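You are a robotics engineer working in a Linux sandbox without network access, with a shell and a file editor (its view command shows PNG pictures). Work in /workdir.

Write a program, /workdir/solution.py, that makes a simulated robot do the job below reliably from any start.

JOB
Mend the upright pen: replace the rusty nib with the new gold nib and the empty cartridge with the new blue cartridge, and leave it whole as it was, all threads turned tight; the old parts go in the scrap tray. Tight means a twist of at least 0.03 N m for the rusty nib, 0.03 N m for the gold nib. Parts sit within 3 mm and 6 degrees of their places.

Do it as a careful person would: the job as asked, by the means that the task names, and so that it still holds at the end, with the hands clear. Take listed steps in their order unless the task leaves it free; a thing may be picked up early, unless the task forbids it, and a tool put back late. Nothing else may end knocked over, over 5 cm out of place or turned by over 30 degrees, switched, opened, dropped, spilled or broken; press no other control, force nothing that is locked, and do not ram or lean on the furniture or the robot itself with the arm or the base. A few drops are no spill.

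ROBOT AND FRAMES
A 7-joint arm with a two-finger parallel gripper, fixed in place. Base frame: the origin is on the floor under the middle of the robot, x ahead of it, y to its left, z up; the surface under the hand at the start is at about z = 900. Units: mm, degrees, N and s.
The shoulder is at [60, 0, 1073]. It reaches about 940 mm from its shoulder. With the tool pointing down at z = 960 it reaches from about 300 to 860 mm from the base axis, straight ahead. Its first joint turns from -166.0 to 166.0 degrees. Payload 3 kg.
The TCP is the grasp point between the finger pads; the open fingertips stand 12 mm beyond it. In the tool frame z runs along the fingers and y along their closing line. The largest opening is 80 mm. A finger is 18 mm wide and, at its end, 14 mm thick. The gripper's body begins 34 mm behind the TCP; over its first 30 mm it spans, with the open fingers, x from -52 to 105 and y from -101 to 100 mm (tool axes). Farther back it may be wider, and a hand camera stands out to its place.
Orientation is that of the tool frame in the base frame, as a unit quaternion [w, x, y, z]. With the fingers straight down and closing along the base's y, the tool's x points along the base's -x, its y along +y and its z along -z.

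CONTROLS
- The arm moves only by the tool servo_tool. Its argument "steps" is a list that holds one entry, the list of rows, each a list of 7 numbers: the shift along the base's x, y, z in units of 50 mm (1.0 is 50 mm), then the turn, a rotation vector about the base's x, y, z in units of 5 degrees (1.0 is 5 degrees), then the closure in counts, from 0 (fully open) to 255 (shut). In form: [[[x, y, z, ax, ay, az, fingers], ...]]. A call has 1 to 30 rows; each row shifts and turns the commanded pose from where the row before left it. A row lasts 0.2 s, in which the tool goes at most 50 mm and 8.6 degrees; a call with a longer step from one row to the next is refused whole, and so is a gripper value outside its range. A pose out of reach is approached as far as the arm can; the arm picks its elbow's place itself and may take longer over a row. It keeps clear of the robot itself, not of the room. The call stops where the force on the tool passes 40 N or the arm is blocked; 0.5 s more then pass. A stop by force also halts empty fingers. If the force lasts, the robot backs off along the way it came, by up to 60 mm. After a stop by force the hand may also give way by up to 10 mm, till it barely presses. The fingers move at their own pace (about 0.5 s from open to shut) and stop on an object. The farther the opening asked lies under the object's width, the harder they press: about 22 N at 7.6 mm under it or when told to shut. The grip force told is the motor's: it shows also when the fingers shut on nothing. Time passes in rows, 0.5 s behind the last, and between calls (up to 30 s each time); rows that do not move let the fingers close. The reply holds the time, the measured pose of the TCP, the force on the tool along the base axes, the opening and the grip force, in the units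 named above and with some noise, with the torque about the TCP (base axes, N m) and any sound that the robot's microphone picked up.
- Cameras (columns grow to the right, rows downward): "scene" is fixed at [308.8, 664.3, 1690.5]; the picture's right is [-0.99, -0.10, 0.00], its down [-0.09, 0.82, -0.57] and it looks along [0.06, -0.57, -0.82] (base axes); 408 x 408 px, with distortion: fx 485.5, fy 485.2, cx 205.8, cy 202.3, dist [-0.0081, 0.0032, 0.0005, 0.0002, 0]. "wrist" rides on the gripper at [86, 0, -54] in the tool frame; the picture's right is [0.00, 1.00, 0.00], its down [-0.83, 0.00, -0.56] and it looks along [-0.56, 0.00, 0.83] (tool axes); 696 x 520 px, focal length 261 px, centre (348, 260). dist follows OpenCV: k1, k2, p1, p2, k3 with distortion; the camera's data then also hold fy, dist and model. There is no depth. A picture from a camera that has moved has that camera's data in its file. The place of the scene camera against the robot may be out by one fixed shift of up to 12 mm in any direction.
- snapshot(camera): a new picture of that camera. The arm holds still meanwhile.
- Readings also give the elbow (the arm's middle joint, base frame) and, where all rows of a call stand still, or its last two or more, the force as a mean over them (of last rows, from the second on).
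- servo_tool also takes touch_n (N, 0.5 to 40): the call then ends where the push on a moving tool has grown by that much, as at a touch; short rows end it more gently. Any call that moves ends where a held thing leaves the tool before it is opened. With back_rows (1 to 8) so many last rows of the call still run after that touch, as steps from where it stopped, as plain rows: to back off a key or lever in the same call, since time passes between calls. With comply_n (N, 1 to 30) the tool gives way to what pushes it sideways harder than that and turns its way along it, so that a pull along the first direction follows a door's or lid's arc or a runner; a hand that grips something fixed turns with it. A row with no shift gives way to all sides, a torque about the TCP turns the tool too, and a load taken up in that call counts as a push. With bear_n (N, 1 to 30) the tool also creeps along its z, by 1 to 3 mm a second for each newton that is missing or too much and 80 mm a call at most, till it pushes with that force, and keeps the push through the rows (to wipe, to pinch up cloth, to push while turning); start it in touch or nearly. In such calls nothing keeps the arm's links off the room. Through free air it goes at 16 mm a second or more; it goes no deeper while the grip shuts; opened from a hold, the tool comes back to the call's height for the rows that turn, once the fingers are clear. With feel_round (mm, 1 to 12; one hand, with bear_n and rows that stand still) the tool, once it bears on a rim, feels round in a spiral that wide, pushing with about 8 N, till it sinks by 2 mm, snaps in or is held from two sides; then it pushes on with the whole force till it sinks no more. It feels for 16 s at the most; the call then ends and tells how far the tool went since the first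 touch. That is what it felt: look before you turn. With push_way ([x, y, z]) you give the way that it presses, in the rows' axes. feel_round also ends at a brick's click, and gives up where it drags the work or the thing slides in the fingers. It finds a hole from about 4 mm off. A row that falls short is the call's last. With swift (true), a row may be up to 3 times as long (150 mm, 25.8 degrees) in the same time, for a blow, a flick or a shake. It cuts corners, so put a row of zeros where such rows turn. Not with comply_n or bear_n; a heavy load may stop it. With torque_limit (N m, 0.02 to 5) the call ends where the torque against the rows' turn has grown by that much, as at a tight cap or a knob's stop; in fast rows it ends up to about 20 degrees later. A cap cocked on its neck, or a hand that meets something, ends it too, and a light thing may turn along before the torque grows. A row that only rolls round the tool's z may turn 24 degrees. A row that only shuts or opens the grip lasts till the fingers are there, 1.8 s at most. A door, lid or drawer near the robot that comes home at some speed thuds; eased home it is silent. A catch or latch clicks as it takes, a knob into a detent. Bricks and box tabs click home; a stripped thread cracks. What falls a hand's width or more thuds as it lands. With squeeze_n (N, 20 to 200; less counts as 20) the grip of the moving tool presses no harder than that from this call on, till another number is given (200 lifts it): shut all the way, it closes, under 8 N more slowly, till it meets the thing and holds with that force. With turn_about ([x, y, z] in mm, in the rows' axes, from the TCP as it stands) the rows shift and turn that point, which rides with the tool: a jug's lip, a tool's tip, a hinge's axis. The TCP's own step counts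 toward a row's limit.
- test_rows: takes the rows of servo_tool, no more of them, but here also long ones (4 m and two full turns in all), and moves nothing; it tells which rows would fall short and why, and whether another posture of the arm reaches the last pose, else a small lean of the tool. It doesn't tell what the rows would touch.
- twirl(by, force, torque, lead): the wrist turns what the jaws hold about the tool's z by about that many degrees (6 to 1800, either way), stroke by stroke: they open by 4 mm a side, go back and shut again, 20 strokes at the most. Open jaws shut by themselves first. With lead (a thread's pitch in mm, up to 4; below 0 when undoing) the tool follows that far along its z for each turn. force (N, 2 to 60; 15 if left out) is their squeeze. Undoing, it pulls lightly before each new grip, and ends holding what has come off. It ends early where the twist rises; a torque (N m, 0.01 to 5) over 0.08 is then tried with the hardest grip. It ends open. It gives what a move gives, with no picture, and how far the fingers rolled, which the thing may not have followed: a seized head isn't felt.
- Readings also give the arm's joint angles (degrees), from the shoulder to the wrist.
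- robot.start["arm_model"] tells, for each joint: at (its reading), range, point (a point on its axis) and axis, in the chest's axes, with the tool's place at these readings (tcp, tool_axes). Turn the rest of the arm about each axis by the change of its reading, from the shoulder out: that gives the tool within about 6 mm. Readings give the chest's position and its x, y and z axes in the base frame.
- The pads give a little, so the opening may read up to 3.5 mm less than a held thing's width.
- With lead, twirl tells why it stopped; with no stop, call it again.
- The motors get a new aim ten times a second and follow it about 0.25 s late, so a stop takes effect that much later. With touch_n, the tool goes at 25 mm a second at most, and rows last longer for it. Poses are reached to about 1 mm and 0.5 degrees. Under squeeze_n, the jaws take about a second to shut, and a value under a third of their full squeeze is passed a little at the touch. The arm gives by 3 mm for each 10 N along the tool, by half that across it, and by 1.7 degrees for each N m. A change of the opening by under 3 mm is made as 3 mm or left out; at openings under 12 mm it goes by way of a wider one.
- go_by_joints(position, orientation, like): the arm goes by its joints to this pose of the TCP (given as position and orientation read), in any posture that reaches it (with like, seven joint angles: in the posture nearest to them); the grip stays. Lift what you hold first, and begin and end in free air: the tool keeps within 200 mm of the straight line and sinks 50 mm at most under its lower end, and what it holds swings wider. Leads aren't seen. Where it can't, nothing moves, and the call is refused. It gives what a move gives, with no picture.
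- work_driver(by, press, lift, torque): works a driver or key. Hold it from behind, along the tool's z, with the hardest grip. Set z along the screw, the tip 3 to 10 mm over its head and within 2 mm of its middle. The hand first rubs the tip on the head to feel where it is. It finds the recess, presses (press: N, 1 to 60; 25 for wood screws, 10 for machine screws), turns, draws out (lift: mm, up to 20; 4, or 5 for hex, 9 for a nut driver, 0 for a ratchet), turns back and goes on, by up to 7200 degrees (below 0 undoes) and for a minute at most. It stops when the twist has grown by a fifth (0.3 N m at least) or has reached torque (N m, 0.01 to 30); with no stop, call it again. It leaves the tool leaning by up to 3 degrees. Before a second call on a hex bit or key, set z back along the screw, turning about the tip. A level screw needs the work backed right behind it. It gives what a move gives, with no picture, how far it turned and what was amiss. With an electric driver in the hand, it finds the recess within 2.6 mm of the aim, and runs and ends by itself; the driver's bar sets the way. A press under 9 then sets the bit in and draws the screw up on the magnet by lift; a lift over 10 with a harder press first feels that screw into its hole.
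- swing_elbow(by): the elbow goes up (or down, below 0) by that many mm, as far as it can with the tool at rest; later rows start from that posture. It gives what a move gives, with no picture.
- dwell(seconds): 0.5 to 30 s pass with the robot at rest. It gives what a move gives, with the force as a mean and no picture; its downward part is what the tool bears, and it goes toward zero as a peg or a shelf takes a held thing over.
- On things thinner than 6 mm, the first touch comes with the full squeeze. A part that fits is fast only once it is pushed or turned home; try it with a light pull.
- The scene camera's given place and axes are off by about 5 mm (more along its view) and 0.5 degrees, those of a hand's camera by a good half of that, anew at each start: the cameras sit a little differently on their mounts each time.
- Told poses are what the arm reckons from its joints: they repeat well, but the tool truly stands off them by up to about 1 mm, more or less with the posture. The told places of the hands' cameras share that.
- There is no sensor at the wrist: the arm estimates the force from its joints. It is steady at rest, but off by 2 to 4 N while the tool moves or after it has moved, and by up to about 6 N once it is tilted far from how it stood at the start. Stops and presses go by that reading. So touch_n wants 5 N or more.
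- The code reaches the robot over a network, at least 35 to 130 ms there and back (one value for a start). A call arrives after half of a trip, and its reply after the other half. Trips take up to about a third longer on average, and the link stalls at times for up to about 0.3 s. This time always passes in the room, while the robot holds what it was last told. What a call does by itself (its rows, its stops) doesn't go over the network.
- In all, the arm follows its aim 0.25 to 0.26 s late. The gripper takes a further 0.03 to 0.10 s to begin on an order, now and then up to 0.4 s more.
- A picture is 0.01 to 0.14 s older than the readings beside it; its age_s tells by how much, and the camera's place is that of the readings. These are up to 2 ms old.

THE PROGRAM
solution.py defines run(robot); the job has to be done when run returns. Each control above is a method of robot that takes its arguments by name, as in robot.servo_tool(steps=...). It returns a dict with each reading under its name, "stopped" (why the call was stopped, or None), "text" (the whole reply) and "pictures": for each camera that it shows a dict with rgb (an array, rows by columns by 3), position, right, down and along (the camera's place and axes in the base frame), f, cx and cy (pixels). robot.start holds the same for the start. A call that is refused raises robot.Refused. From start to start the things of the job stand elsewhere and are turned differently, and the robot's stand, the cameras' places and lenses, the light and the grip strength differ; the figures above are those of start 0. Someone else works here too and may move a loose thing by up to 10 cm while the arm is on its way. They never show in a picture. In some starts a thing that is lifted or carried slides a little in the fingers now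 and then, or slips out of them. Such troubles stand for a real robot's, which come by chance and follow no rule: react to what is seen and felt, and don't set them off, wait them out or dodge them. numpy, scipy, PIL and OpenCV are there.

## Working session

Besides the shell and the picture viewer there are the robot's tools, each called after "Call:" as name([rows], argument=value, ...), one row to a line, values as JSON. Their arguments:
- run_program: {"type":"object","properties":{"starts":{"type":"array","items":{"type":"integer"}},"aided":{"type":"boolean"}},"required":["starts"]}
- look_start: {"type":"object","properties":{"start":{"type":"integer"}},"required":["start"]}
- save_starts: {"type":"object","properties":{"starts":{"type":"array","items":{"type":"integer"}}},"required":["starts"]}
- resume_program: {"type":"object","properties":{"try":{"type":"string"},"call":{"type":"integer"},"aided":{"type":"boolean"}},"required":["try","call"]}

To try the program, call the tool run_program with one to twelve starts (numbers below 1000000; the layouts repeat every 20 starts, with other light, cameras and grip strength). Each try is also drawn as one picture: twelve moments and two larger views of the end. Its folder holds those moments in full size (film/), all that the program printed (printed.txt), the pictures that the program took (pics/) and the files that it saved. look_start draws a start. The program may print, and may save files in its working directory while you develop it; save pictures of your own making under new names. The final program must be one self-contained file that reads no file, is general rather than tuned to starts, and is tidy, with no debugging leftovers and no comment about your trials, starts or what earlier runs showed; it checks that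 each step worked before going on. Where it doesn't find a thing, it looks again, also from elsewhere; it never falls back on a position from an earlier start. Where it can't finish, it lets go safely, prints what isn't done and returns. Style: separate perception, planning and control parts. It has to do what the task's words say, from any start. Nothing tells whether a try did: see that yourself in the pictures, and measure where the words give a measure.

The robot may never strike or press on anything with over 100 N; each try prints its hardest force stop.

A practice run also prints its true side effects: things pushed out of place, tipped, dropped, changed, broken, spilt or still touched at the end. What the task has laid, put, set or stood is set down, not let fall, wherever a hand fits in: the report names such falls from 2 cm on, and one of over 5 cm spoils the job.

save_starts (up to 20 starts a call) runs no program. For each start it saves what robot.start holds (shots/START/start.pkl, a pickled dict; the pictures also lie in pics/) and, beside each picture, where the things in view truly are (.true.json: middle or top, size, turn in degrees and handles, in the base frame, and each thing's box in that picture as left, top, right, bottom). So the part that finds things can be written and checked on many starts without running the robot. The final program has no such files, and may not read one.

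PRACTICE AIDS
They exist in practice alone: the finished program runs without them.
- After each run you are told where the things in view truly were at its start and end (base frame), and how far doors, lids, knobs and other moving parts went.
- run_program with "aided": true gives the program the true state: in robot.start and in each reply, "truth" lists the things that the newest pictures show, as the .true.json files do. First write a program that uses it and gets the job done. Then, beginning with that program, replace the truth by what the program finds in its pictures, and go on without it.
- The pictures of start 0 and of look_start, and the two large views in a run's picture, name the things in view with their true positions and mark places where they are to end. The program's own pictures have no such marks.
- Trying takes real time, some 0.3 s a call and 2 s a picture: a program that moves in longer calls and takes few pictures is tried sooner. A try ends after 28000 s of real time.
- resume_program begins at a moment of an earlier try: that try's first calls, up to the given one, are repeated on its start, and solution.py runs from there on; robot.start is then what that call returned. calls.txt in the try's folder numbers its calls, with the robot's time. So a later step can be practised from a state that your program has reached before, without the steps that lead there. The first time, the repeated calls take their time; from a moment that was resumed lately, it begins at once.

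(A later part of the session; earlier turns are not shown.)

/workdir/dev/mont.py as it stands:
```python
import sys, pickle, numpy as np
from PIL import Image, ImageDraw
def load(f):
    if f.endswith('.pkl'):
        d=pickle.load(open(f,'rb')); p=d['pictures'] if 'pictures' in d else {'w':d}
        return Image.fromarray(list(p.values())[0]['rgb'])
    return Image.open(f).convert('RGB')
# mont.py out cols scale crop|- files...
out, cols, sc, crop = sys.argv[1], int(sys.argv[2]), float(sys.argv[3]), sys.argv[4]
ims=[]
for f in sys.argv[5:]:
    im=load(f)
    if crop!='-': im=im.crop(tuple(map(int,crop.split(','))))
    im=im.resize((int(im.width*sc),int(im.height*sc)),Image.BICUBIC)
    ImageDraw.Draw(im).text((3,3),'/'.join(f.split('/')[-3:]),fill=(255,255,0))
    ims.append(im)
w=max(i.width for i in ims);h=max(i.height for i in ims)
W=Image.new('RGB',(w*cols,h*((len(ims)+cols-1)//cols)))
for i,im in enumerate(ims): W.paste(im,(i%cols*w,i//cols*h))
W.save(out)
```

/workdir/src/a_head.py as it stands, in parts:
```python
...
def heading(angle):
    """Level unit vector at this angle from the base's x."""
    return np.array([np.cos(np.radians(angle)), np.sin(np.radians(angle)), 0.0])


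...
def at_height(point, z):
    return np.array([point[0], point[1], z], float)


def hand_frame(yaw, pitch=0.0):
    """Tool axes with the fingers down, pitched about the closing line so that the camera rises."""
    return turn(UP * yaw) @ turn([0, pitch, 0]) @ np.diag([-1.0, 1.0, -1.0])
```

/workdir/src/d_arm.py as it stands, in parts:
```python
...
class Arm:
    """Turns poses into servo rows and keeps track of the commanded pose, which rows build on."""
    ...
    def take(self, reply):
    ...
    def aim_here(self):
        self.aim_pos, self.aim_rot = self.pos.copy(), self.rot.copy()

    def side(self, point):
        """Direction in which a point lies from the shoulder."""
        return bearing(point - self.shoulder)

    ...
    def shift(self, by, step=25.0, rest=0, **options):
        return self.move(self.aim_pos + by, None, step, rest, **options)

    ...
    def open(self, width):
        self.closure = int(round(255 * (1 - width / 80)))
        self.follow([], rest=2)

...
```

View /workdir/runs/031_start7/film.png

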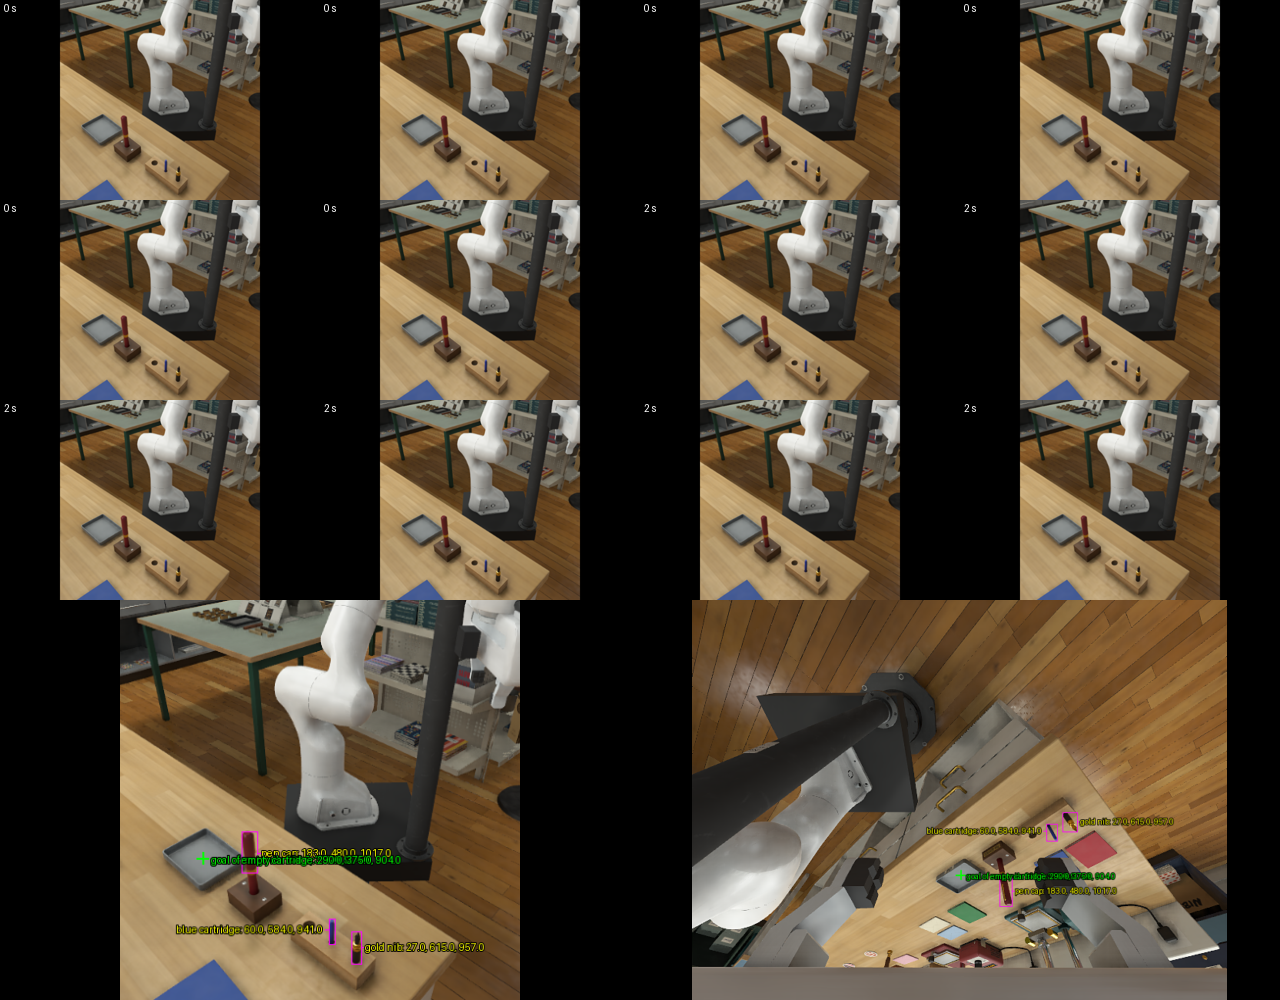

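```bash
cd /workdir && cat runs/031_start7/solution.py | tail -30; ls runs/0{23,24,25,26,27,28}_start7/; for r in 023 024 025 026 027 028; do echo == $r; head -c 1500 runs/${r}_start7/printed.txt; done
```

```text
                break
            twist = twist * (np.linalg.norm(twist) > 0.45)
            swing = np.cross(np.radians(twist), self.rot[:, 2] * tip)
            self.move(self.aim_pos + 0.8 * (miss - swing), turn(twist) @ self.aim_rot, rest=1)
        self.aim_pos, self.aim_rot = self.pos + miss, self.rot.copy()

    def open(self, width):
        self.closure = int(round(255 * (1 - width / 80)))
        self.follow([], rest=2)

    def shut(self):
        self.closure = 255
        self.follow([], rest=4)

def run(robot):
    arm = Arm(robot)
    pen = np.array([t for t in robot.start['truth'] if t['name']=='pen cap'][0]['centre'], float); phi = arm.side(pen)
    a0 = arm.side(arm.pos); r0 = np.linalg.norm((arm.pos-arm.shoulder)[:2]); y0 = arm.yaw
    P = lambda a, r, z: at_height(arm.shoulder + heading(a)*r, z)
    def test(tag, pts):
        rows = []; p = arm.pos; y = y0
        for q, yy in pts:
            rows.append([*map(float,(np.array(q)-p)/50), 0,0,float(yy-y)/5,0]); p = np.array(q); y = yy
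        t = robot.test_rows(steps=[rows])['text']
        print(tag, t[18:].replace("the arm would meet the robot's body", 'body').replace(' and 0.0 degrees','')[:60] if 'would' in t else 'OK')
    for d in (0, 25, 50):
        for r in (60, 130, 200):
            for z in (1250, 1400):
                y1 = y0 + d + 60
                test((d, r, z), [(P(a0+d, r0, arm.pos[2]), y1), (P(a0+d, r, z), y1), (P(phi, r, z), phi), (at_height(pen,1250), phi)])
runs/023_start7/:
calls.txt
film
film.png
pics
printed.txt
solution.py

runs/024_start7/:
calls.txt
film
film.png
pics
printed.txt
solution.py

runs/025_start7/:
calls.txt
film
film.png
pics
printed.txt
solution.py

runs/026_start7/:
film
film.png
pics
printed.txt
solution.py

runs/027_start7/:
calls.txt
film
film.png
pics
printed.txt
solution.py

runs/028_start7/:
a.pkl
calls.txt
film
film.png
pics
printed.txt
solution.py
== 023
Traceback (most recent call last):
  File "solution.py", line 179, in run
    arm.travel(at_height(pen, 1190), phi + 10, 1190); snap('high0')
    ~~~~~~~~~~^^^^^^^^^^^^^^^^^^^^^^^^^^^^^^^^^^^^^^
  File "solution.py", line 145, in travel
    raise Trouble("the arm could not get to where it has to work")
<run_path>.Trouble: the arm could not get to where it has to work
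== 024
Traceback (most recent call last):
  File "solution.py", line 211, in run
    _run(R())
    ~~~~^^^^^
  File "solution.py", line 179, in run
    arm.travel(at_height(pen, 1190), phi + 10, 1190); snap('high0')
    ~~~~~~~~~~^^^^^^^^^^^^^^^^^^^^^^^^^^^^^^^^^^^^^^
  File "solution.py", line 145, in travel
    raise Trouble("the arm could not get to where it has to work")
<run_path>.Trouble: the arm could not get to where it has to work
== 025
19 t: 3.6
position: [-75.2, 437.7, 1222.8]
orientation: [0.0, -0.228, 0.974, 0.0]
wrist_force: [-0.1, -1.5, 1.5]
wrist_torque: [0.1, 0.03, -0.02]
width: 80.0
grip_force: 0.1
joint angles: [-5.5, -81.6, 47.3, 108.8, 64.1, 126.1, 27.5]
elbow: [-237.0, 88.9, 1174.0]
out of reach, approached as far as the arm can: row 8 (row 8: the arm would meet the robot's body; short by 25.0 mm and 5.0 degrees)
joints allow a turn about the tool's z of: [10.0, 0.0]
chest position: [0.0, 0.0, 1072.9]
chest axes: [[1.0, -0.0001, 0.0], [0.0001, 1.0, 0.0], [0.0, 0.0, 1.0]]
Traceback (most recent call last):
  File "solution.py", line 211, in run
    _run(R())
    ~~~~^^^^^
  File "solution.py", line 179, in run
    arm.travel(at_height(pen, 1190), phi + 10, 1190); snap('high0')
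    ~~~~~~~~~~^^^^^^^^^^^^^^^^^^^^^^^^^^^^^^^^^^^^^^
  File "solution.py", line 145, in travel
    raise Trouble("the arm could not get to where it has to work")
<run_path>.Trouble: the arm could not get to where it has to work
== 026
Traceback (most recent call last):
  File "solution.py", line 219, in run
    _run(R())
    ~~~~^^^^^
  File "solution.py", line 186, in run
    arm.unfold(at_height(pen, 1200), phi + 10); snap('high0')
    ~~~~~~~~~~^^^^^^^^^^^^^^^^^^^^^^^^^^^^^^^^
  File "solution.py", line 137, in unfold
    self.take(self.robot.go_by_joints(position=[*map(float, pos)], orientation=[*map(float, (w, x, y, z))],
              ~~~~~~~~~~~~~~~~~~~~~~~^^^^^^^^^^^^^^^^^^^^^^^^^^^^^^^^^^^^^^^^^^^^^^^^^^^^^^^^^^^^^^^^^^^^^^
Refused: it found no way there; nothing moved
== 027
0 {'stopped': None, 'text': "would fall short: row 1 (row 1: the arm would meet the robot's body; short by 258.0 mm and 0.0 degrees; another posture of the arm reaches the last pose)", 'would fall short': "row 1 (row 1: the arm would meet the robot's body; short by 258.0 mm and 0.0 degrees; another posture of the arm reaches the last pose)", 'truth': [{'name': 'blue cartridge', 'centre': [60.0, 584.0, 941.0], 'size': [7.0, 7.0, 72.0], 'yaw': -43.0, 'tilt': 0, 'foot_top_z': [905.0, 977.0]}, {'name': 'gold nib', 'centre': [27.0, 615.0, 957.0], 'size': [13.0, 13.0, 65.0], 'yaw': -43.0, 'tilt': 0, 'foot_top_z': [925.0, 990.0]}, {'name': 'pen cap', 'centre': [183.0, 480.0, 1017.0], 'size': [17.0, 20.0, 74.0], 'yaw': -45.0, 'tilt': 0, 'foot_top_z': [980.0, 1054.0]}, {'name': 'scrap tray', 'top': [290.0, 375.0, 904.0], 'size': [122.0, 92.0], 'yaw': -45.0}], 'pictures': {}}
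75.62722131553815 {'stopped': None, 'text': "would fall short: row 1 (row 1: the arm would meet the robot's body; short by 256.0 mm and 51.0 degrees; another posture of the arm reaches the last pose)", 'would fall short': "row 1 (row 1: the arm would meet the robot's body; short by 256.0 mm and 51.0 degrees; another posture of the arm reaches the last pose)", 'truth': [{'name': 'blue cartridge', 'centre': [60.0, 584.0, 941.0], 'size': [7.0, 7.0, 72.0], 'yaw': -43.0, 'tilt': 0, 'foot_top_z': [905.0, 977.0]}, {'name': 'gold nib', 'centre': [27.0, 615.0, 957.0], 'size': [13.0, 13.0, 65.0], 'yaw': -43.0, 'tilt': 0, 'f== 028
up 1350 row 1, 2, 3 (row 1: the arm would meet the robot's body; short by 111.0 mm and 0.0 degrees; 
up 1450 row 1, 2, 3 (row 1: the arm would meet the robot's body; short by 211.0 mm and 0.0 degrees; 
up 1550 row 1, 2, 3 (row 1: the arm would meet the robot's body; short by 311.0 mm and 0.0 degrees; 
up 1650 row 1, 2, 3 (row 1: the arm would meet the robot's body; short by 411.0 mm and 0.0 degrees; 
up 1750 row 1, 2, 3 (row 1: the arm would meet the robot's body; short by 511.0 mm and 0.0 degrees; 
out (0, 100, 0) row 2, 3 (row 2: the arm would meet the robot's body; short by 314.0 mm and 0.0 degrees; ano
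out (0, 200, 0) row 1, 2, 3 (row 1: the arm would meet the robot's body; short by 63.0 mm and 0.0 degrees; a
out (0, 250, 100) row 1, 2, 3 (row 1: the arm would meet the robot's body; short by 164.0 mm and 0.0 degrees; 
out (60, 200, 0) row 1, 2, 3 (row 1: the arm would meet the robot's body; short by 84.0 mm and 0.0 degrees; a
out (0, 150, -150) row 2, 3 (row 2: the arm would meet the robot's body; short by 293.0 mm and 0.0 degrees; ano
in (0, 280, 1450) row 1, 2, 3 (row 1: the arm would meet the robot's body; short by 211.0 mm and 0.0 degrees; 
in (100, 250, 1500) row 1, 2, 3 (row 1: the arm would meet the robot's body; short by 261.0 mm and 0.0 degrees; 
in (0, 150, 1650) row 1, 2, 3 (row 1: the arm would meet the robot's body; short by 411.0 mm and 0.0 degrees; 
```

```bash
cd /workdir && python3 dev/mont.py /tmp/m.png 3 1.0 - shots/7/pics/000_wrist.png shots/9/pics/000_wrist.png shots/14/pics/000_wrist.png shots/7/pics/000_scene.png shots/9/pics/000_scene.png shots/14/pics/000_scene.png; ls runs/028_start7/film runs/025_start7/film
```

```text
runs/025_start7/film:
00_0s.png
01_0s.png
02_0s.png
03_0s.png
04_0s.png
05_0s.png
06_4s.png
07_4s.png
08_4s.png
09_4s.png
10_4s.png
11_4s.png

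runs/028_start7/film:
00_0s.png
01_0s.png
02_0s.png
03_0s.png
04_0s.png
05_0s.png
06_1s.png
07_1s.png
08_1s.png
09_1s.png
10_1s.png
11_1s.png
```

View /tmp/m.png

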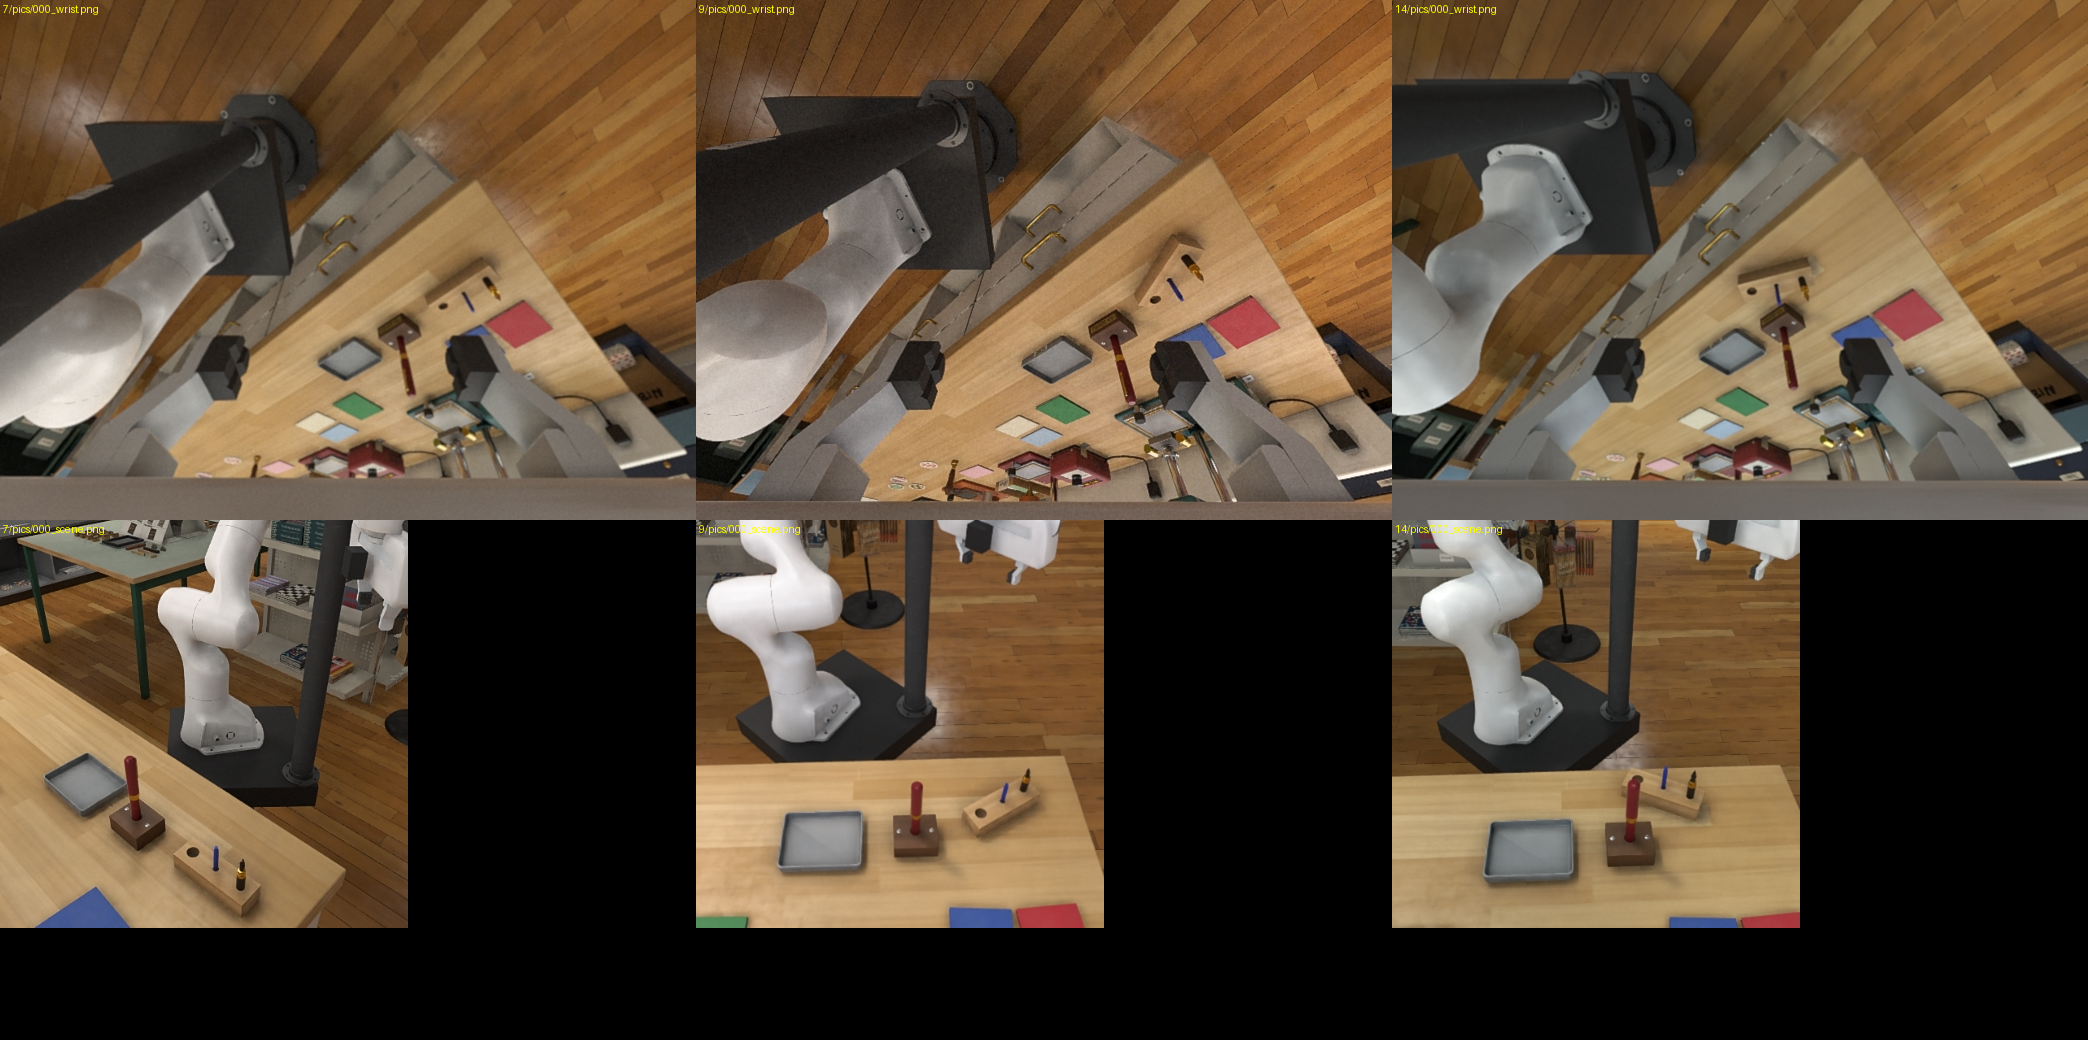

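```bash
cd /workdir && cat > /tmp/tri.py <<'E'
import pickle, numpy as np
obs=[(7,'wrist',247,142),(9,'wrist',242,120),(14,'wrist',206,100),(7,'scene',300,252),(9,'scene',220,185),(14,'scene',226,192)]
def ray(s,c,u,v):
    p=pickle.load(open(f'shots/{s}/start.pkl','rb'))['pictures'][c]
    d=np.array(p['along'])+np.array(p['right'])*(u-p['cx'])/p['f']+np.array(p['down'])*(v-p['cy'])/p['f']
    return np.array(p['position']),d/np.linalg.norm(d)
def tri(R):
    A=sum(np.eye(3)-np.outer(d,d) for o,d in R); b=sum((np.eye(3)-np.outer(d,d))@o for o,d in R); return np.linalg.solve(A,b)
R=[ray(*o) for o in obs]
print(tri(R)); 
for i in range(3): print(tri([R[i],R[i+3]]))
# mast high up in scene pictures
for s,u,v in ((7,331,0),(9,225,0),(14,231,0)):
    o,d=ray(s,'scene',u,v); print(s,o,d)
print(tri([ray(7,'scene',331,0),ray(9,'scene',225,0)]))
E
python3 /tmp/tri.py
```

```text
[-166.47326066  171.95071993  749.82413779]
[-167.05173269  178.11424205  753.4817095 ]
[-169.30223022  169.0829593   758.45489049]
[-162.0086453   173.50963072  745.55460015]
7 [  78.7 1015.6 1488.5] [-0.26300211 -0.94580567 -0.1904771 ]
9 [ 489.3  746.3 1621. ] [-0.68627506 -0.59852271 -0.41327608]
14 [ 592.1  785.2 1556.2] [-0.72796768 -0.60016096 -0.33146626]
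[-122.35727221  227.51386428 1296.64374844]
```

```bash
cd /workdir && cat > dev/exp_mast.py <<'E'

def run(robot):
    arm = Arm(robot)
    pen = np.array([183,480,1200.]); phi = arm.side(pen)
    def st(tag): print(tag, arm.pos.round(), [int(a) for a in arm.reply['joint angles']], arm.reply['elbow'], arm.reply['t'])
    def go(pos, yaw, like):
        x, y, z, w = Rotation.from_matrix(hand_frame(yaw)).as_quat()
        try:
            arm.take(robot.go_by_joints(position=[*map(float, pos)], orientation=[*map(float, (w, x, y, z))], like=[*map(float, like)]))
            arm.aim_here(); return True
        except robot.Refused as e:
            print('   refused', str(e)[:60]); return False
    def direct():
        return go(pen, phi + 10, [phi, -10, 0, 115, 0, 77, -10])
    for k in range(3):
        ok = arm.shift(np.array([-50., 0, 0])); st('left %s' % ok)
        if not ok: print(arm.reply['text'].split('\n')[9][:150])
    if direct(): st('direct'); return
    q = arm.reply['joint angles']
    for a in (q[0] + q[2] + 20, q[0] + q[2] + 50, q[0] + q[2]):
        p = at_height(arm.shoulder + heading(a) * 130, 1400)
        if go(p, a - 90, [min(a, 160), -45, a - min(a,160), 80, 0, 140, 90]): st('fold'); break
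    if direct(): st('direct'); return
    p = at_height(arm.shoulder + heading(phi) * 130, 1400)
    if go(p, phi - 90, [phi, -45, 0, 80, 0, 140, 90]): st('swing')
    if direct(): st('direct'); return
E
cat src/a_head.py src/d_arm.py dev/exp_mast.py > solution.py
```

```text
(no output)
```

Call:
run_program(starts=[7,9])

```text
start 7: the program ran to its end; ended at 8 s after 7 calls; force stops 0; side effects: none; picture: runs/033_start7/film.png
truly, at the start (base frame, mm): blue cartridge middle [60.0, 584.0, 941.0], turned -43.0 degrees; gold nib middle [27.0, 615.0, 957.0], turned -43.0 degrees; pen cap middle [183.0, 480.0, 1017.0], turned -45.0 degrees; scrap tray top [290.0, 375.0, 904.0], turned -45.0 degrees
truly, at the end (base frame, mm): blue cartridge middle [60.0, 584.0, 941.0], turned -43.0 degrees; gold nib middle [27.0, 615.0, 957.0], turned -43.0 degrees; pen cap middle [183.0, 480.0, 1017.0], turned -45.0 degrees; scrap tray top [290.0, 375.0, 904.0], turned -45.0 degrees
left True [-225.  372. 1239.] [51, -37, 55, 109, 29, 93, 101] [-90.1, -76.8, 1352.9] 1.0
left True [-273.  372. 1239.] [47, -34, 62, 104, 30, 93, 107] [-94.9, -62.2, 1354.0] 2.0
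left True [-324.  371. 1239.] [40, -36, 71, 97, 33, 95, 110] [-116.0, -47.1, 1344.0] 3.2
   refused it found no way there; nothing moved
   refused it found no way there; nothing moved
fold [ -62.   41. 1400.] [122, -59, 8, 110, 9, 128, 60] [175.0, -199.9, 1304.0] 6.5
direct [ -20.   73. 1455.] [119, -60, -2, 105, 12, 122, 60] [179.0, -204.0, 1298.9] 7.9

start 9: the program ran to its end; ended at 10 s after 7 calls; force stops 0; side effects: none; picture: runs/033_start9/film.png
truly, at the start (base frame, mm): blue cartridge middle [43.0, 549.0, 941.0], turned -16.0 degrees; gold nib middle [0.0, 561.0, 957.0], turned -16.0 degrees; pen cap middle [183.0, 480.0, 1017.0], turned -45.0 degrees; scrap tray top [290.0, 375.0, 904.0], turned -45.0 degrees; spares block middle [43.0, 549.0, 915.0], turned -16.0 degrees; pen barrel middle [184.0, 481.0, 943.0], turned -45.0 degrees
truly, at the end (base frame, mm): blue cartridge middle [43.0, 549.0, 941.0], turned -16.0 degrees; gold nib middle [0.0, 561.0, 957.0], turned -16.0 degrees; pen cap middle [183.0, 480.0, 1017.0], turned -45.0 degrees; scrap tray top [290.0, 375.0, 904.0], turned -45.0 degrees; pen barrel middle [184.0, 481.0, 943.0], turned -45.0 degrees; spares block middle [43.0, 549.0, 915.0], turned -16.0 degrees; scrap tray middle [290.0, 375.0, 909.0], turned -45.0 degrees; blank jotter middle [251.0, 668.0, 903.0], turned -49.0 degrees; blank jotter middle [177.0, 742.0, 903.0], turned -42.0 degrees; hot foil press ram middle [548.0, 661.0, 1086.0], slid to -0.0 (shut 0.0, open 36.0)
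truly, parts that move: hot foil press ram slides from 0 (shut) to 36 (open) mm: -0 at the start, -0 to -0 on the way, -0 at the end
left True [-186.  348. 1209.] [50, -48, 50, 120, 35, 94, 92] [-118.1, -116.0, 1320.9] 1.0
left True [-235.  348. 1209.] [49, -47, 56, 115, 37, 94, 97] [-123.0, -107.0, 1322.0] 1.9
left True [-285.  348. 1209.] [46, -45, 62, 109, 39, 94, 103] [-129.0, -93.0, 1322.9] 2.9
   refused it found no way there; nothing moved
   refused it found no way there; nothing moved
fold [ -61.   48. 1400.] [122, -59, 7, 110, 8, 128, 62] [172.0, -200.1, 1304.9] 6.2
direct [ 184.  480. 1200.] [76, -11, 0, 112, 0, 79, -10] [63.9, 15.0, 1399.1] 9.8
```

```bash
cd /workdir && cut -c1-400 runs/033_start7/calls.txt; cut -c1-300 runs/033_start9/calls.txt | tail -3
```

```text
1 1.0 s servo_tool
2 2.0 s servo_tool
3 3.2 s servo_tool
4 6.5 s go_by_joints
5 7.9 s go_by_joints
3 2.9 s servo_tool
4 6.2 s go_by_joints
5 9.8 s go_by_joints
```

View /workdir/runs/033_start7/film.png

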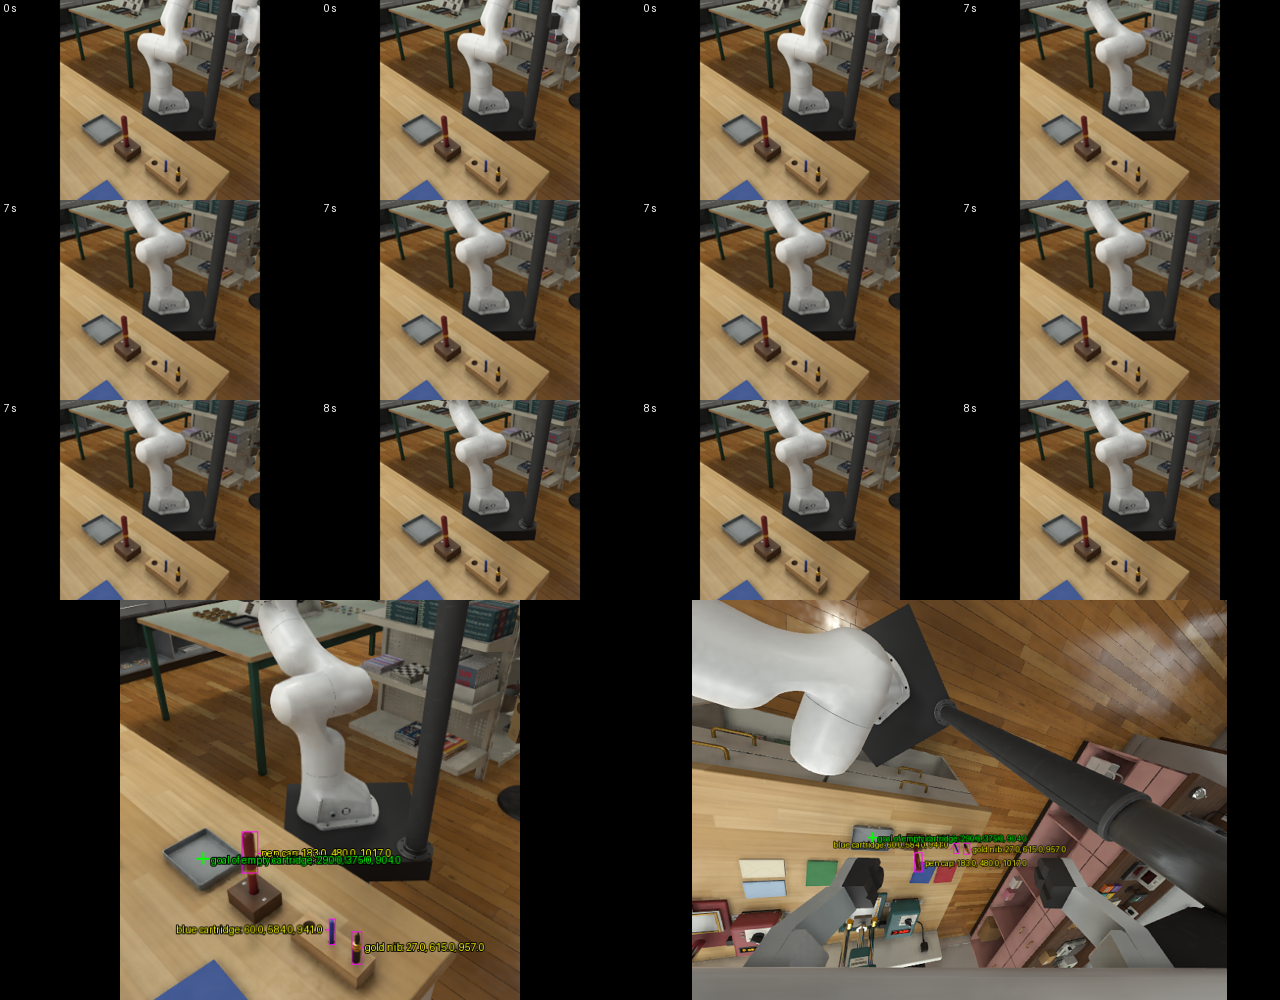

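```bash
cd /workdir && cat > dev/exp_mast.py <<'E'

def run(robot):
    arm = Arm(robot)
    pen = np.array([183,480,1200.]); phi = arm.side(pen)
    def st(tag): print(tag, arm.pos.round(), [int(a) for a in arm.reply['joint angles']], arm.reply['elbow'], arm.reply['t'], arm.reply['stopped'], [l for l in arm.reply['text'].split('\n')[9:] if not l.startswith(('chest','joints'))])
    def go(pos, yaw, like):
        x, y, z, w = Rotation.from_matrix(hand_frame(yaw)).as_quat()
        try:
            arm.take(robot.go_by_joints(position=[*map(float, pos)], orientation=[*map(float, (w, x, y, z))], like=[*map(float, like)]))
            arm.aim_here(); return True
        except robot.Refused as e:
            print('   refused', str(e)[:60]); return False
    def direct():
        return go(pen, phi + 10, [phi, -10, 0, 115, 0, 77, -10])
    ok = arm.shift(np.array([-150., 0, 0])); st('left %s' % ok)
    a0 = arm.side(arm.pos)
    for a in (a0 + 25, phi):
        p = at_height(arm.shoulder + heading(a) * 130, 1400)
        if go(p, a - 90, [min(a,150), -55, 0, 105, 0, 125, 90]): st('fold')
    if direct(): st('direct'); return
E
cat src/a_head.py src/d_arm.py dev/exp_mast.py > solution.py
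```

```text
(no output)
```

Call:
run_program(starts=[7,9,27,29], aided=true)

```text
start 7: the program ran to its end; ended at 8 s after 4 calls; force stops 0; side effects: none; picture: runs/034_start7/film.png
truly, at the start (base frame, mm): blue cartridge middle [60.0, 584.0, 941.0], turned -43.0 degrees; gold nib middle [27.0, 615.0, 957.0], turned -43.0 degrees; pen cap middle [183.0, 480.0, 1017.0], turned -45.0 degrees; scrap tray top [290.0, 375.0, 904.0], turned -45.0 degrees
truly, at the end (base frame, mm): blue cartridge middle [60.0, 584.0, 941.0], turned -43.0 degrees; gold nib middle [27.0, 615.0, 957.0], turned -43.0 degrees; pen cap middle [183.0, 480.0, 1017.0], turned -45.0 degrees; scrap tray top [290.0, 375.0, 904.0], turned -45.0 degrees
left True [-324.  371. 1238.] [40, -36, 71, 97, 33, 95, 110] [-116.1, -45.8, 1343.9] 1.8 None []
fold [ -63.   42. 1400.] [146, -57, 3, 110, 3, 126, 79] [243.1, -126.0, 1313.0] 5.6 None []
fold [ -30.   25. 1416.] [80, -58, 10, 102, 12, 149, 65] [8.1, -221.0, 1308.0] 8.3 the arm was blocked (hand on the robot's body); the commanded pose is now the measured one ['stops so far: 1', "stopped: the arm was blocked (hand on the robot's body); the commanded pose is now the measured one"]
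   refused it found no way there; nothing moved

start 9: the program ran to its end; ended at 12 s after 4 calls; force stops 0; side effects: none; picture: runs/034_start9/film.png
truly, at the start (base frame, mm): blue cartridge middle [43.0, 549.0, 941.0], turned -16.0 degrees; gold nib middle [0.0, 561.0, 957.0], turned -16.0 degrees; pen cap middle [183.0, 480.0, 1017.0], turned -45.0 degrees; scrap tray top [290.0, 375.0, 904.0], turned -45.0 degrees; spares block middle [43.0, 549.0, 915.0], turned -16.0 degrees; pen barrel middle [184.0, 481.0, 943.0], turned -45.0 degrees
truly, at the end (base frame, mm): blue cartridge middle [43.0, 549.0, 941.0], turned -16.0 degrees; gold nib middle [0.0, 561.0, 957.0], turned -16.0 degrees; pen cap middle [183.0, 480.0, 1017.0], turned -45.0 degrees; scrap tray top [290.0, 375.0, 904.0], turned -45.0 degrees; pen barrel middle [184.0, 481.0, 943.0], turned -45.0 degrees; spares block middle [43.0, 549.0, 915.0], turned -16.0 degrees; scrap tray middle [290.0, 375.0, 909.0], turned -45.0 degrees; blank jotter middle [251.0, 668.0, 903.0], turned -49.0 degrees; blank jotter middle [177.0, 742.0, 903.0], turned -42.0 degrees; hot foil press ram middle [548.0, 661.0, 1086.0], slid to -0.0 (shut 0.0, open 36.0)
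truly, parts that move: hot foil press ram slides from 0 (shut) to 36 (open) mm: -0 at the start, -0 to -0 on the way, -0 at the end
left True [-285.  348. 1209.] [46, -45, 62, 109, 39, 94, 103] [-129.1, -93.0, 1322.9] 1.8 None []
fold [ -62.   45. 1400.] [146, -57, 3, 110, 3, 126, 79] [241.1, -127.2, 1313.3] 5.4 None []
fold [  93.  126. 1400.] [70, -57, 1, 110, 1, 126, 86] [-16.0, -207.0, 1314.0] 8.7 None []
direct [ 183.  481. 1200.] [76, -11, -1, 112, 0, 79, -9] [65.0, 16.0, 1399.1] 11.9 None []

start 27: the program ran to its end; ended at 6 s after 4 calls; force stops 0; side effects: none; picture: runs/034_start27/film.png
truly, at the start (base frame, mm): blue cartridge middle [60.0, 584.0, 941.0], turned -43.0 degrees; gold nib middle [27.0, 615.0, 957.0], turned -43.0 degrees; pen cap middle [183.0, 480.0, 1017.0], turned -45.0 degrees; scrap tray top [290.0, 375.0, 904.0], turned -45.0 degrees; pen barrel middle [184.0, 481.0, 943.0], turned -45.0 degrees; scrap tray middle [290.0, 375.0, 909.0], turned -45.0 degrees; spares block middle [60.0, 584.0, 915.0], turned -43.0 degrees
truly, at the end (base frame, mm): blue cartridge middle [60.0, 584.0, 941.0], turned -43.0 degrees; gold nib middle [27.0, 615.0, 957.0], turned -43.0 degrees; pen cap middle [183.0, 480.0, 1017.0], turned -45.0 degrees; scrap tray top [290.0, 375.0, 904.0], turned -45.0 degrees; pen barrel middle [184.0, 481.0, 943.0], turned -45.0 degrees; spares block middle [60.0, 584.0, 915.0], turned -43.0 degrees; scrap tray middle [290.0, 375.0, 909.0], turned -45.0 degrees; blank jotter middle [251.0, 668.0, 903.0], turned -49.0 degrees; blank jotter middle [177.0, 742.0, 903.0], turned -42.0 degrees; hot foil press ram middle [548.0, 661.0, 1086.0], slid to -0.0 (shut 0.0, open 36.0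); hot foil press lever middle [615.0, 577.0, 1222.0], turned to -0.0 degrees (shut 0.0, open 65.0)
truly, parts that move: hot foil press ram slides from 0 (shut) to 36 (open) mm: -0 at the start, -0 to -0 on the way, -0 at the end; hot foil press lever turns from 0 (shut) to 65 (open) degrees: -0 at the start, -0 to -0 on the way, -0 at the end
left True [ -32.  382. 1254.] [118, -29, -11, 120, -5, 88, 109] [114.9, -67.9, 1388.0] 2.8 None []
   refused it found no way there; nothing moved
   refused it found no way there; nothing moved
direct [ 184.  480. 1200.] [76, -11, 0, 112, 0, 79, -10] [64.9, 15.0, 1398.9] 6.4 None []

start 29: the program ran to its end; ended at 6 s after 4 calls; force stops 0; side effects: none; picture: runs/034_start29/film.png
truly, at the start (base frame, mm): blue cartridge middle [43.0, 549.0, 941.0], turned -16.0 degrees; gold nib middle [0.0, 561.0, 957.0], turned -16.0 degrees; pen cap middle [183.0, 480.0, 1017.0], turned -45.0 degrees; scrap tray top [290.0, 375.0, 904.0], turned -45.0 degrees; pen barrel middle [184.0, 481.0, 943.0], turned -45.0 degrees; spares block middle [43.0, 549.0, 915.0], turned -16.0 degrees; scrap tray middle [290.0, 375.0, 909.0], turned -45.0 degrees
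truly, at the end (base frame, mm): blue cartridge middle [43.0, 549.0, 941.0], turned -16.0 degrees; gold nib middle [0.0, 561.0, 957.0], turned -16.0 degrees; pen cap middle [183.0, 480.0, 1017.0], turned -45.0 degrees; scrap tray top [290.0, 375.0, 904.0], turned -45.0 degrees; pen barrel middle [184.0, 481.0, 943.0], turned -45.0 degrees; spares block middle [43.0, 549.0, 915.0], turned -16.0 degrees; scrap tray middle [290.0, 375.0, 909.0], turned -45.0 degrees; blank jotter middle [251.0, 668.0, 903.0], turned -49.0 degrees; blank jotter middle [177.0, 742.0, 903.0], turned -42.0 degrees; hot foil press ram middle [548.0, 661.0, 1086.0], slid to -0.0 (shut 0.0, open 36.0)
truly, parts that move: hot foil press ram slides from 0 (shut) to 36 (open) mm: -0 at the start, -0 to -0 on the way, -0 at the end
left True [ -84.  372. 1190.] [107, -29, 3, 130, 1, 79, 109] [80.1, -80.0, 1389.0] 2.7 None []
   refused it found no way there; nothing moved
   refused it found no way there; nothing moved
direct [ 183.  480. 1200.] [77, -12, -2, 113, 0, 79, -9] [65.9, 14.0, 1399.0] 6.4 None []
```

```bash
cd /workdir && ls runs/029_start10 runs/029_start10/pics; python3 dev/mont.py /tmp/m.png 2 1.0 - $(ls runs/029_start10/*.pkl | head -4); tail -12 runs/029_start10/solution.py
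```

```text
runs/029_start10:
a.pkl
b.pkl
calls.txt
film
film.png
pics
printed.txt
solution.py

runs/029_start10/pics:
000_scene.json
000_scene.png
000_wrist.json
000_wrist.png
005_wrist.json
005_wrist.png
010_wrist.json
010_wrist.png
        self.closure = 255
        self.follow([], rest=4)

def run(robot):
    import pickle
    arm = Arm(robot)
    arm.travel(np.array([520,-150,1350.]), 150, 1350)
    arm.move(None, hand_frame(150,-45)); print(arm.reply['text'])
    pickle.dump(robot.snapshot(camera='wrist'), open('a.pkl','wb'))
    arm.travel(np.array([300,480,1350.]), 215, 1350)
    arm.move(None, hand_frame(215,-45)); print(arm.reply['text'])
    pickle.dump(robot.snapshot(camera='wrist'), open('b.pkl','wb'))
```

View /tmp/m.png

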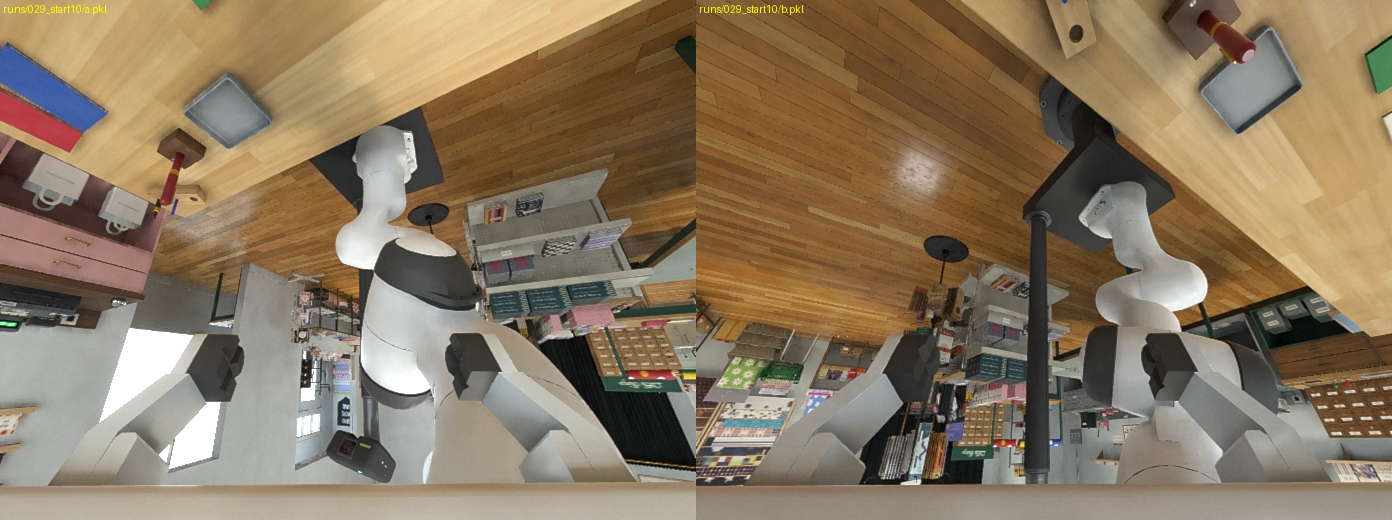

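```bash
cd /workdir && cat > /tmp/h.py <<'E'
import pickle, numpy as np
p=pickle.load(open('runs/029_start10/a.pkl','rb'))['pictures']['wrist']
def ray(u,v):
    d=np.array(p['along'])+np.array(p['right'])*(u-p['cx'])/p['f']+np.array(p['down'])*(v-p['cy'])/p['f']
    return np.array(p['position']),d/np.linalg.norm(d)
for u,v in ((370,400),(372,435),(360,455),(328,450),(395,470),(362,280)):
    o,d=ray(u,v); n=np.array([-165,172])-o[:2]; t=np.dot(n,n)/np.dot(n,d[:2]); print(u,v,(o+t*d).round())
E
python3 /tmp/h.py
```

```text
370 400 [-165.  172. 1420.]
372 435 [-166.  170. 1506.]
360 455 [-151.  200. 1552.]
328 450 [-113.  279. 1542.]
395 470 [-191.  118. 1583.]
362 280 [-159.  185. 1053.]
```

Call:
save_starts(starts=[27,47,67,87,29,49,69,89,34,54,74,28,48,32,52,35,55,36,56,38])

```text
shots/27: start.pkl, pics/000_scene.true.json, pics/000_wrist.true.json
shots/47: start.pkl, pics/000_scene.true.json, pics/000_wrist.true.json
shots/67: start.pkl, pics/000_scene.true.json, pics/000_wrist.true.json
shots/87: start.pkl, pics/000_scene.true.json, pics/000_wrist.true.json
shots/29: start.pkl, pics/000_scene.true.json, pics/000_wrist.true.json
shots/49: start.pkl, pics/000_scene.true.json, pics/000_wrist.true.json
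shots/69: start.pkl, pics/000_scene.true.json, pics/000_wrist.true.json
shots/89: start.pkl, pics/000_scene.true.json, pics/000_wrist.true.json
shots/34: start.pkl, pics/000_scene.true.json, pics/000_wrist.true.json
shots/54: start.pkl, pics/000_scene.true.json, pics/000_wrist.true.json
shots/74: start.pkl, pics/000_scene.true.json, pics/000_wrist.true.json
shots/28: start.pkl, pics/000_scene.true.json, pics/000_wrist.true.json
shots/48: start.pkl, pics/000_scene.true.json, pics/000_wrist.true.json
shots/32: start.pkl, pics/000_scene.true.json, pics/000_wrist.true.json
shots/52: start.pkl, pics/000_scene.true.json, pics/000_wrist.true.json
shots/35: start.pkl, pics/000_scene.true.json, pics/000_wrist.true.json
shots/55: start.pkl, pics/000_scene.true.json, pics/000_wrist.true.json
shots/36: start.pkl, pics/000_scene.true.json, pics/000_wrist.true.json
shots/56: start.pkl, pics/000_scene.true.json, pics/000_wrist.true.json
shots/38: start.pkl, pics/000_scene.true.json, pics/000_wrist.true.json
```

```bash
cd /workdir && python3 - <<'E'
import pickle, numpy as np, os
for s in sorted(map(int,os.listdir('shots'))):
    st=pickle.load(open(f'shots/{s}/start.pkl','rb'))
    if s>=20 or s in (7,9,14): print(s,s%20,[int(v) for v in st['position']],[int(v) for v in st['joint angles']], [int(v) for v in st['elbow']], st['pictures']['scene']['position'], st['pictures']['wrist']['f'])
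E
```

```text
7 7 [-173, 371, 1238] [52, -39, 48, 114, 28, 93, 96] [-86, -89, 1351] [  78.7 1015.6 1488.5] 260.7
9 9 [-135, 348, 1208] [51, -49, 45, 124, 33, 93, 87] [-113, -119, 1321] [ 489.3  746.3 1621. ] 260.7
14 14 [-102, 431, 1230] [84, -19, 22, 114, 7, 84, 104] [25, -30, 1396] [ 592.1  785.2 1556.2] 260.7
27 7 [118, 382, 1253] [75, -30, 4, 121, 2, 88, 79] [31, -84, 1387] [ 731.1  594.7 1478.3] 260.7
28 8 [216, 434, 1214] [68, -17, 1, 116, 0, 81, 69] [51, -16, 1399] [-193.2  720.  1681.6] 260.7
29 9 [66, 371, 1190] [69, -35, 14, 133, 8, 81, 80] [0, -104, 1377] [ 357.7  -28.2 1682.2] 260.7
32 12 [120, 540, 1262] [81, -2, 1, 92, 0, 89, 83] [68, 70, 1391] [ 626.8  502.9 1627.5] 260.7
34 14 [406, 264, 1222] [35, -22, 1, 119, 0, 82, 36] [23, -23, 1396] [-263.1  776.  1465.5] 260.7
35 15 [103, 435, 1255] [73, -21, 8, 113, 3, 87, 81] [36, -35, 1397] [ 470.3 -195.4 1452.1] 260.7
36 16 [535, -13, 1263] [0, -14, -1, 106, 0, 88, -1] [62, -1, 1400] [ -42.6  592.5 1660.9] 260.7
38 18 [274, 425, 1211] [60, -15, 2, 114, 0, 80, 62] [56, -2, 1399] [ 933.8 -358.6 1733.4] 260.7
47 7 [168, 507, 1199] [77, -8, 0, 108, 0, 79, 77] [66, 37, 1397] [ 520.   144.8 1672. ] 260.7
48 8 [212, 495, 1216] [72, -7, 0, 106, 0, 81, 72] [71, 37, 1397] [-272.8  759.1 1605.2] 260.7
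49 9 [20, 469, 1230] [41, -23, 43, 112, 15, 85, 81] [-31, -4, 1386] [ 394.9   40.6 1707.9] 260.7
52 12 [-169, 374, 1220] [53, -39, 49, 117, 29, 90, 95] [-86, -91, 1350] [ 509.5  133.  1673.6] 260.7
54 14 [314, 242, 1209] [36, -37, 5, 133, 3, 84, 40] [-47, -71, 1373] [-619.   754.9 1728.8] 260.7
55 15 [-26, 398, 1233] [71, -30, 23, 121, 11, 86, 91] [-1, -78, 1383] [ 624.1  718.  1577.6] 260.7
56 16 [359, 270, 1266] [38, -26, 2, 117, 1, 89, 40] [3, -40, 1392] [ 316.1 -336.6 1560.2] 260.7
67 7 [-148, 356, 1196] [50, -48, 48, 124, 33, 91, 88] [-113, -115, 1324] [ 695.   166.2 1528.3] 260.7
69 9 [136, 527, 1242] [77, -4, 3, 98, 0, 85, 81] [66, 55, 1395] [ 751.   368.9 1494. ] 260.7
74 14 [268, 269, 1192] [62, -40, -7, 137, -5, 82, 57] [5, -131, 1367] [-330.3  590.6 1597.3] 260.7
87 7 [-52, 404, 1253] [75, -27, 22, 116, 10, 88, 95] [9, -65, 1389] [ 688.5  590.1 1539.9] 260.7
89 9 [-28, 441, 1211] [72, -22, 23, 118, 8, 81, 93] [13, -36, 1393] [ 568.7  206.3 1670. ] 260.7
```

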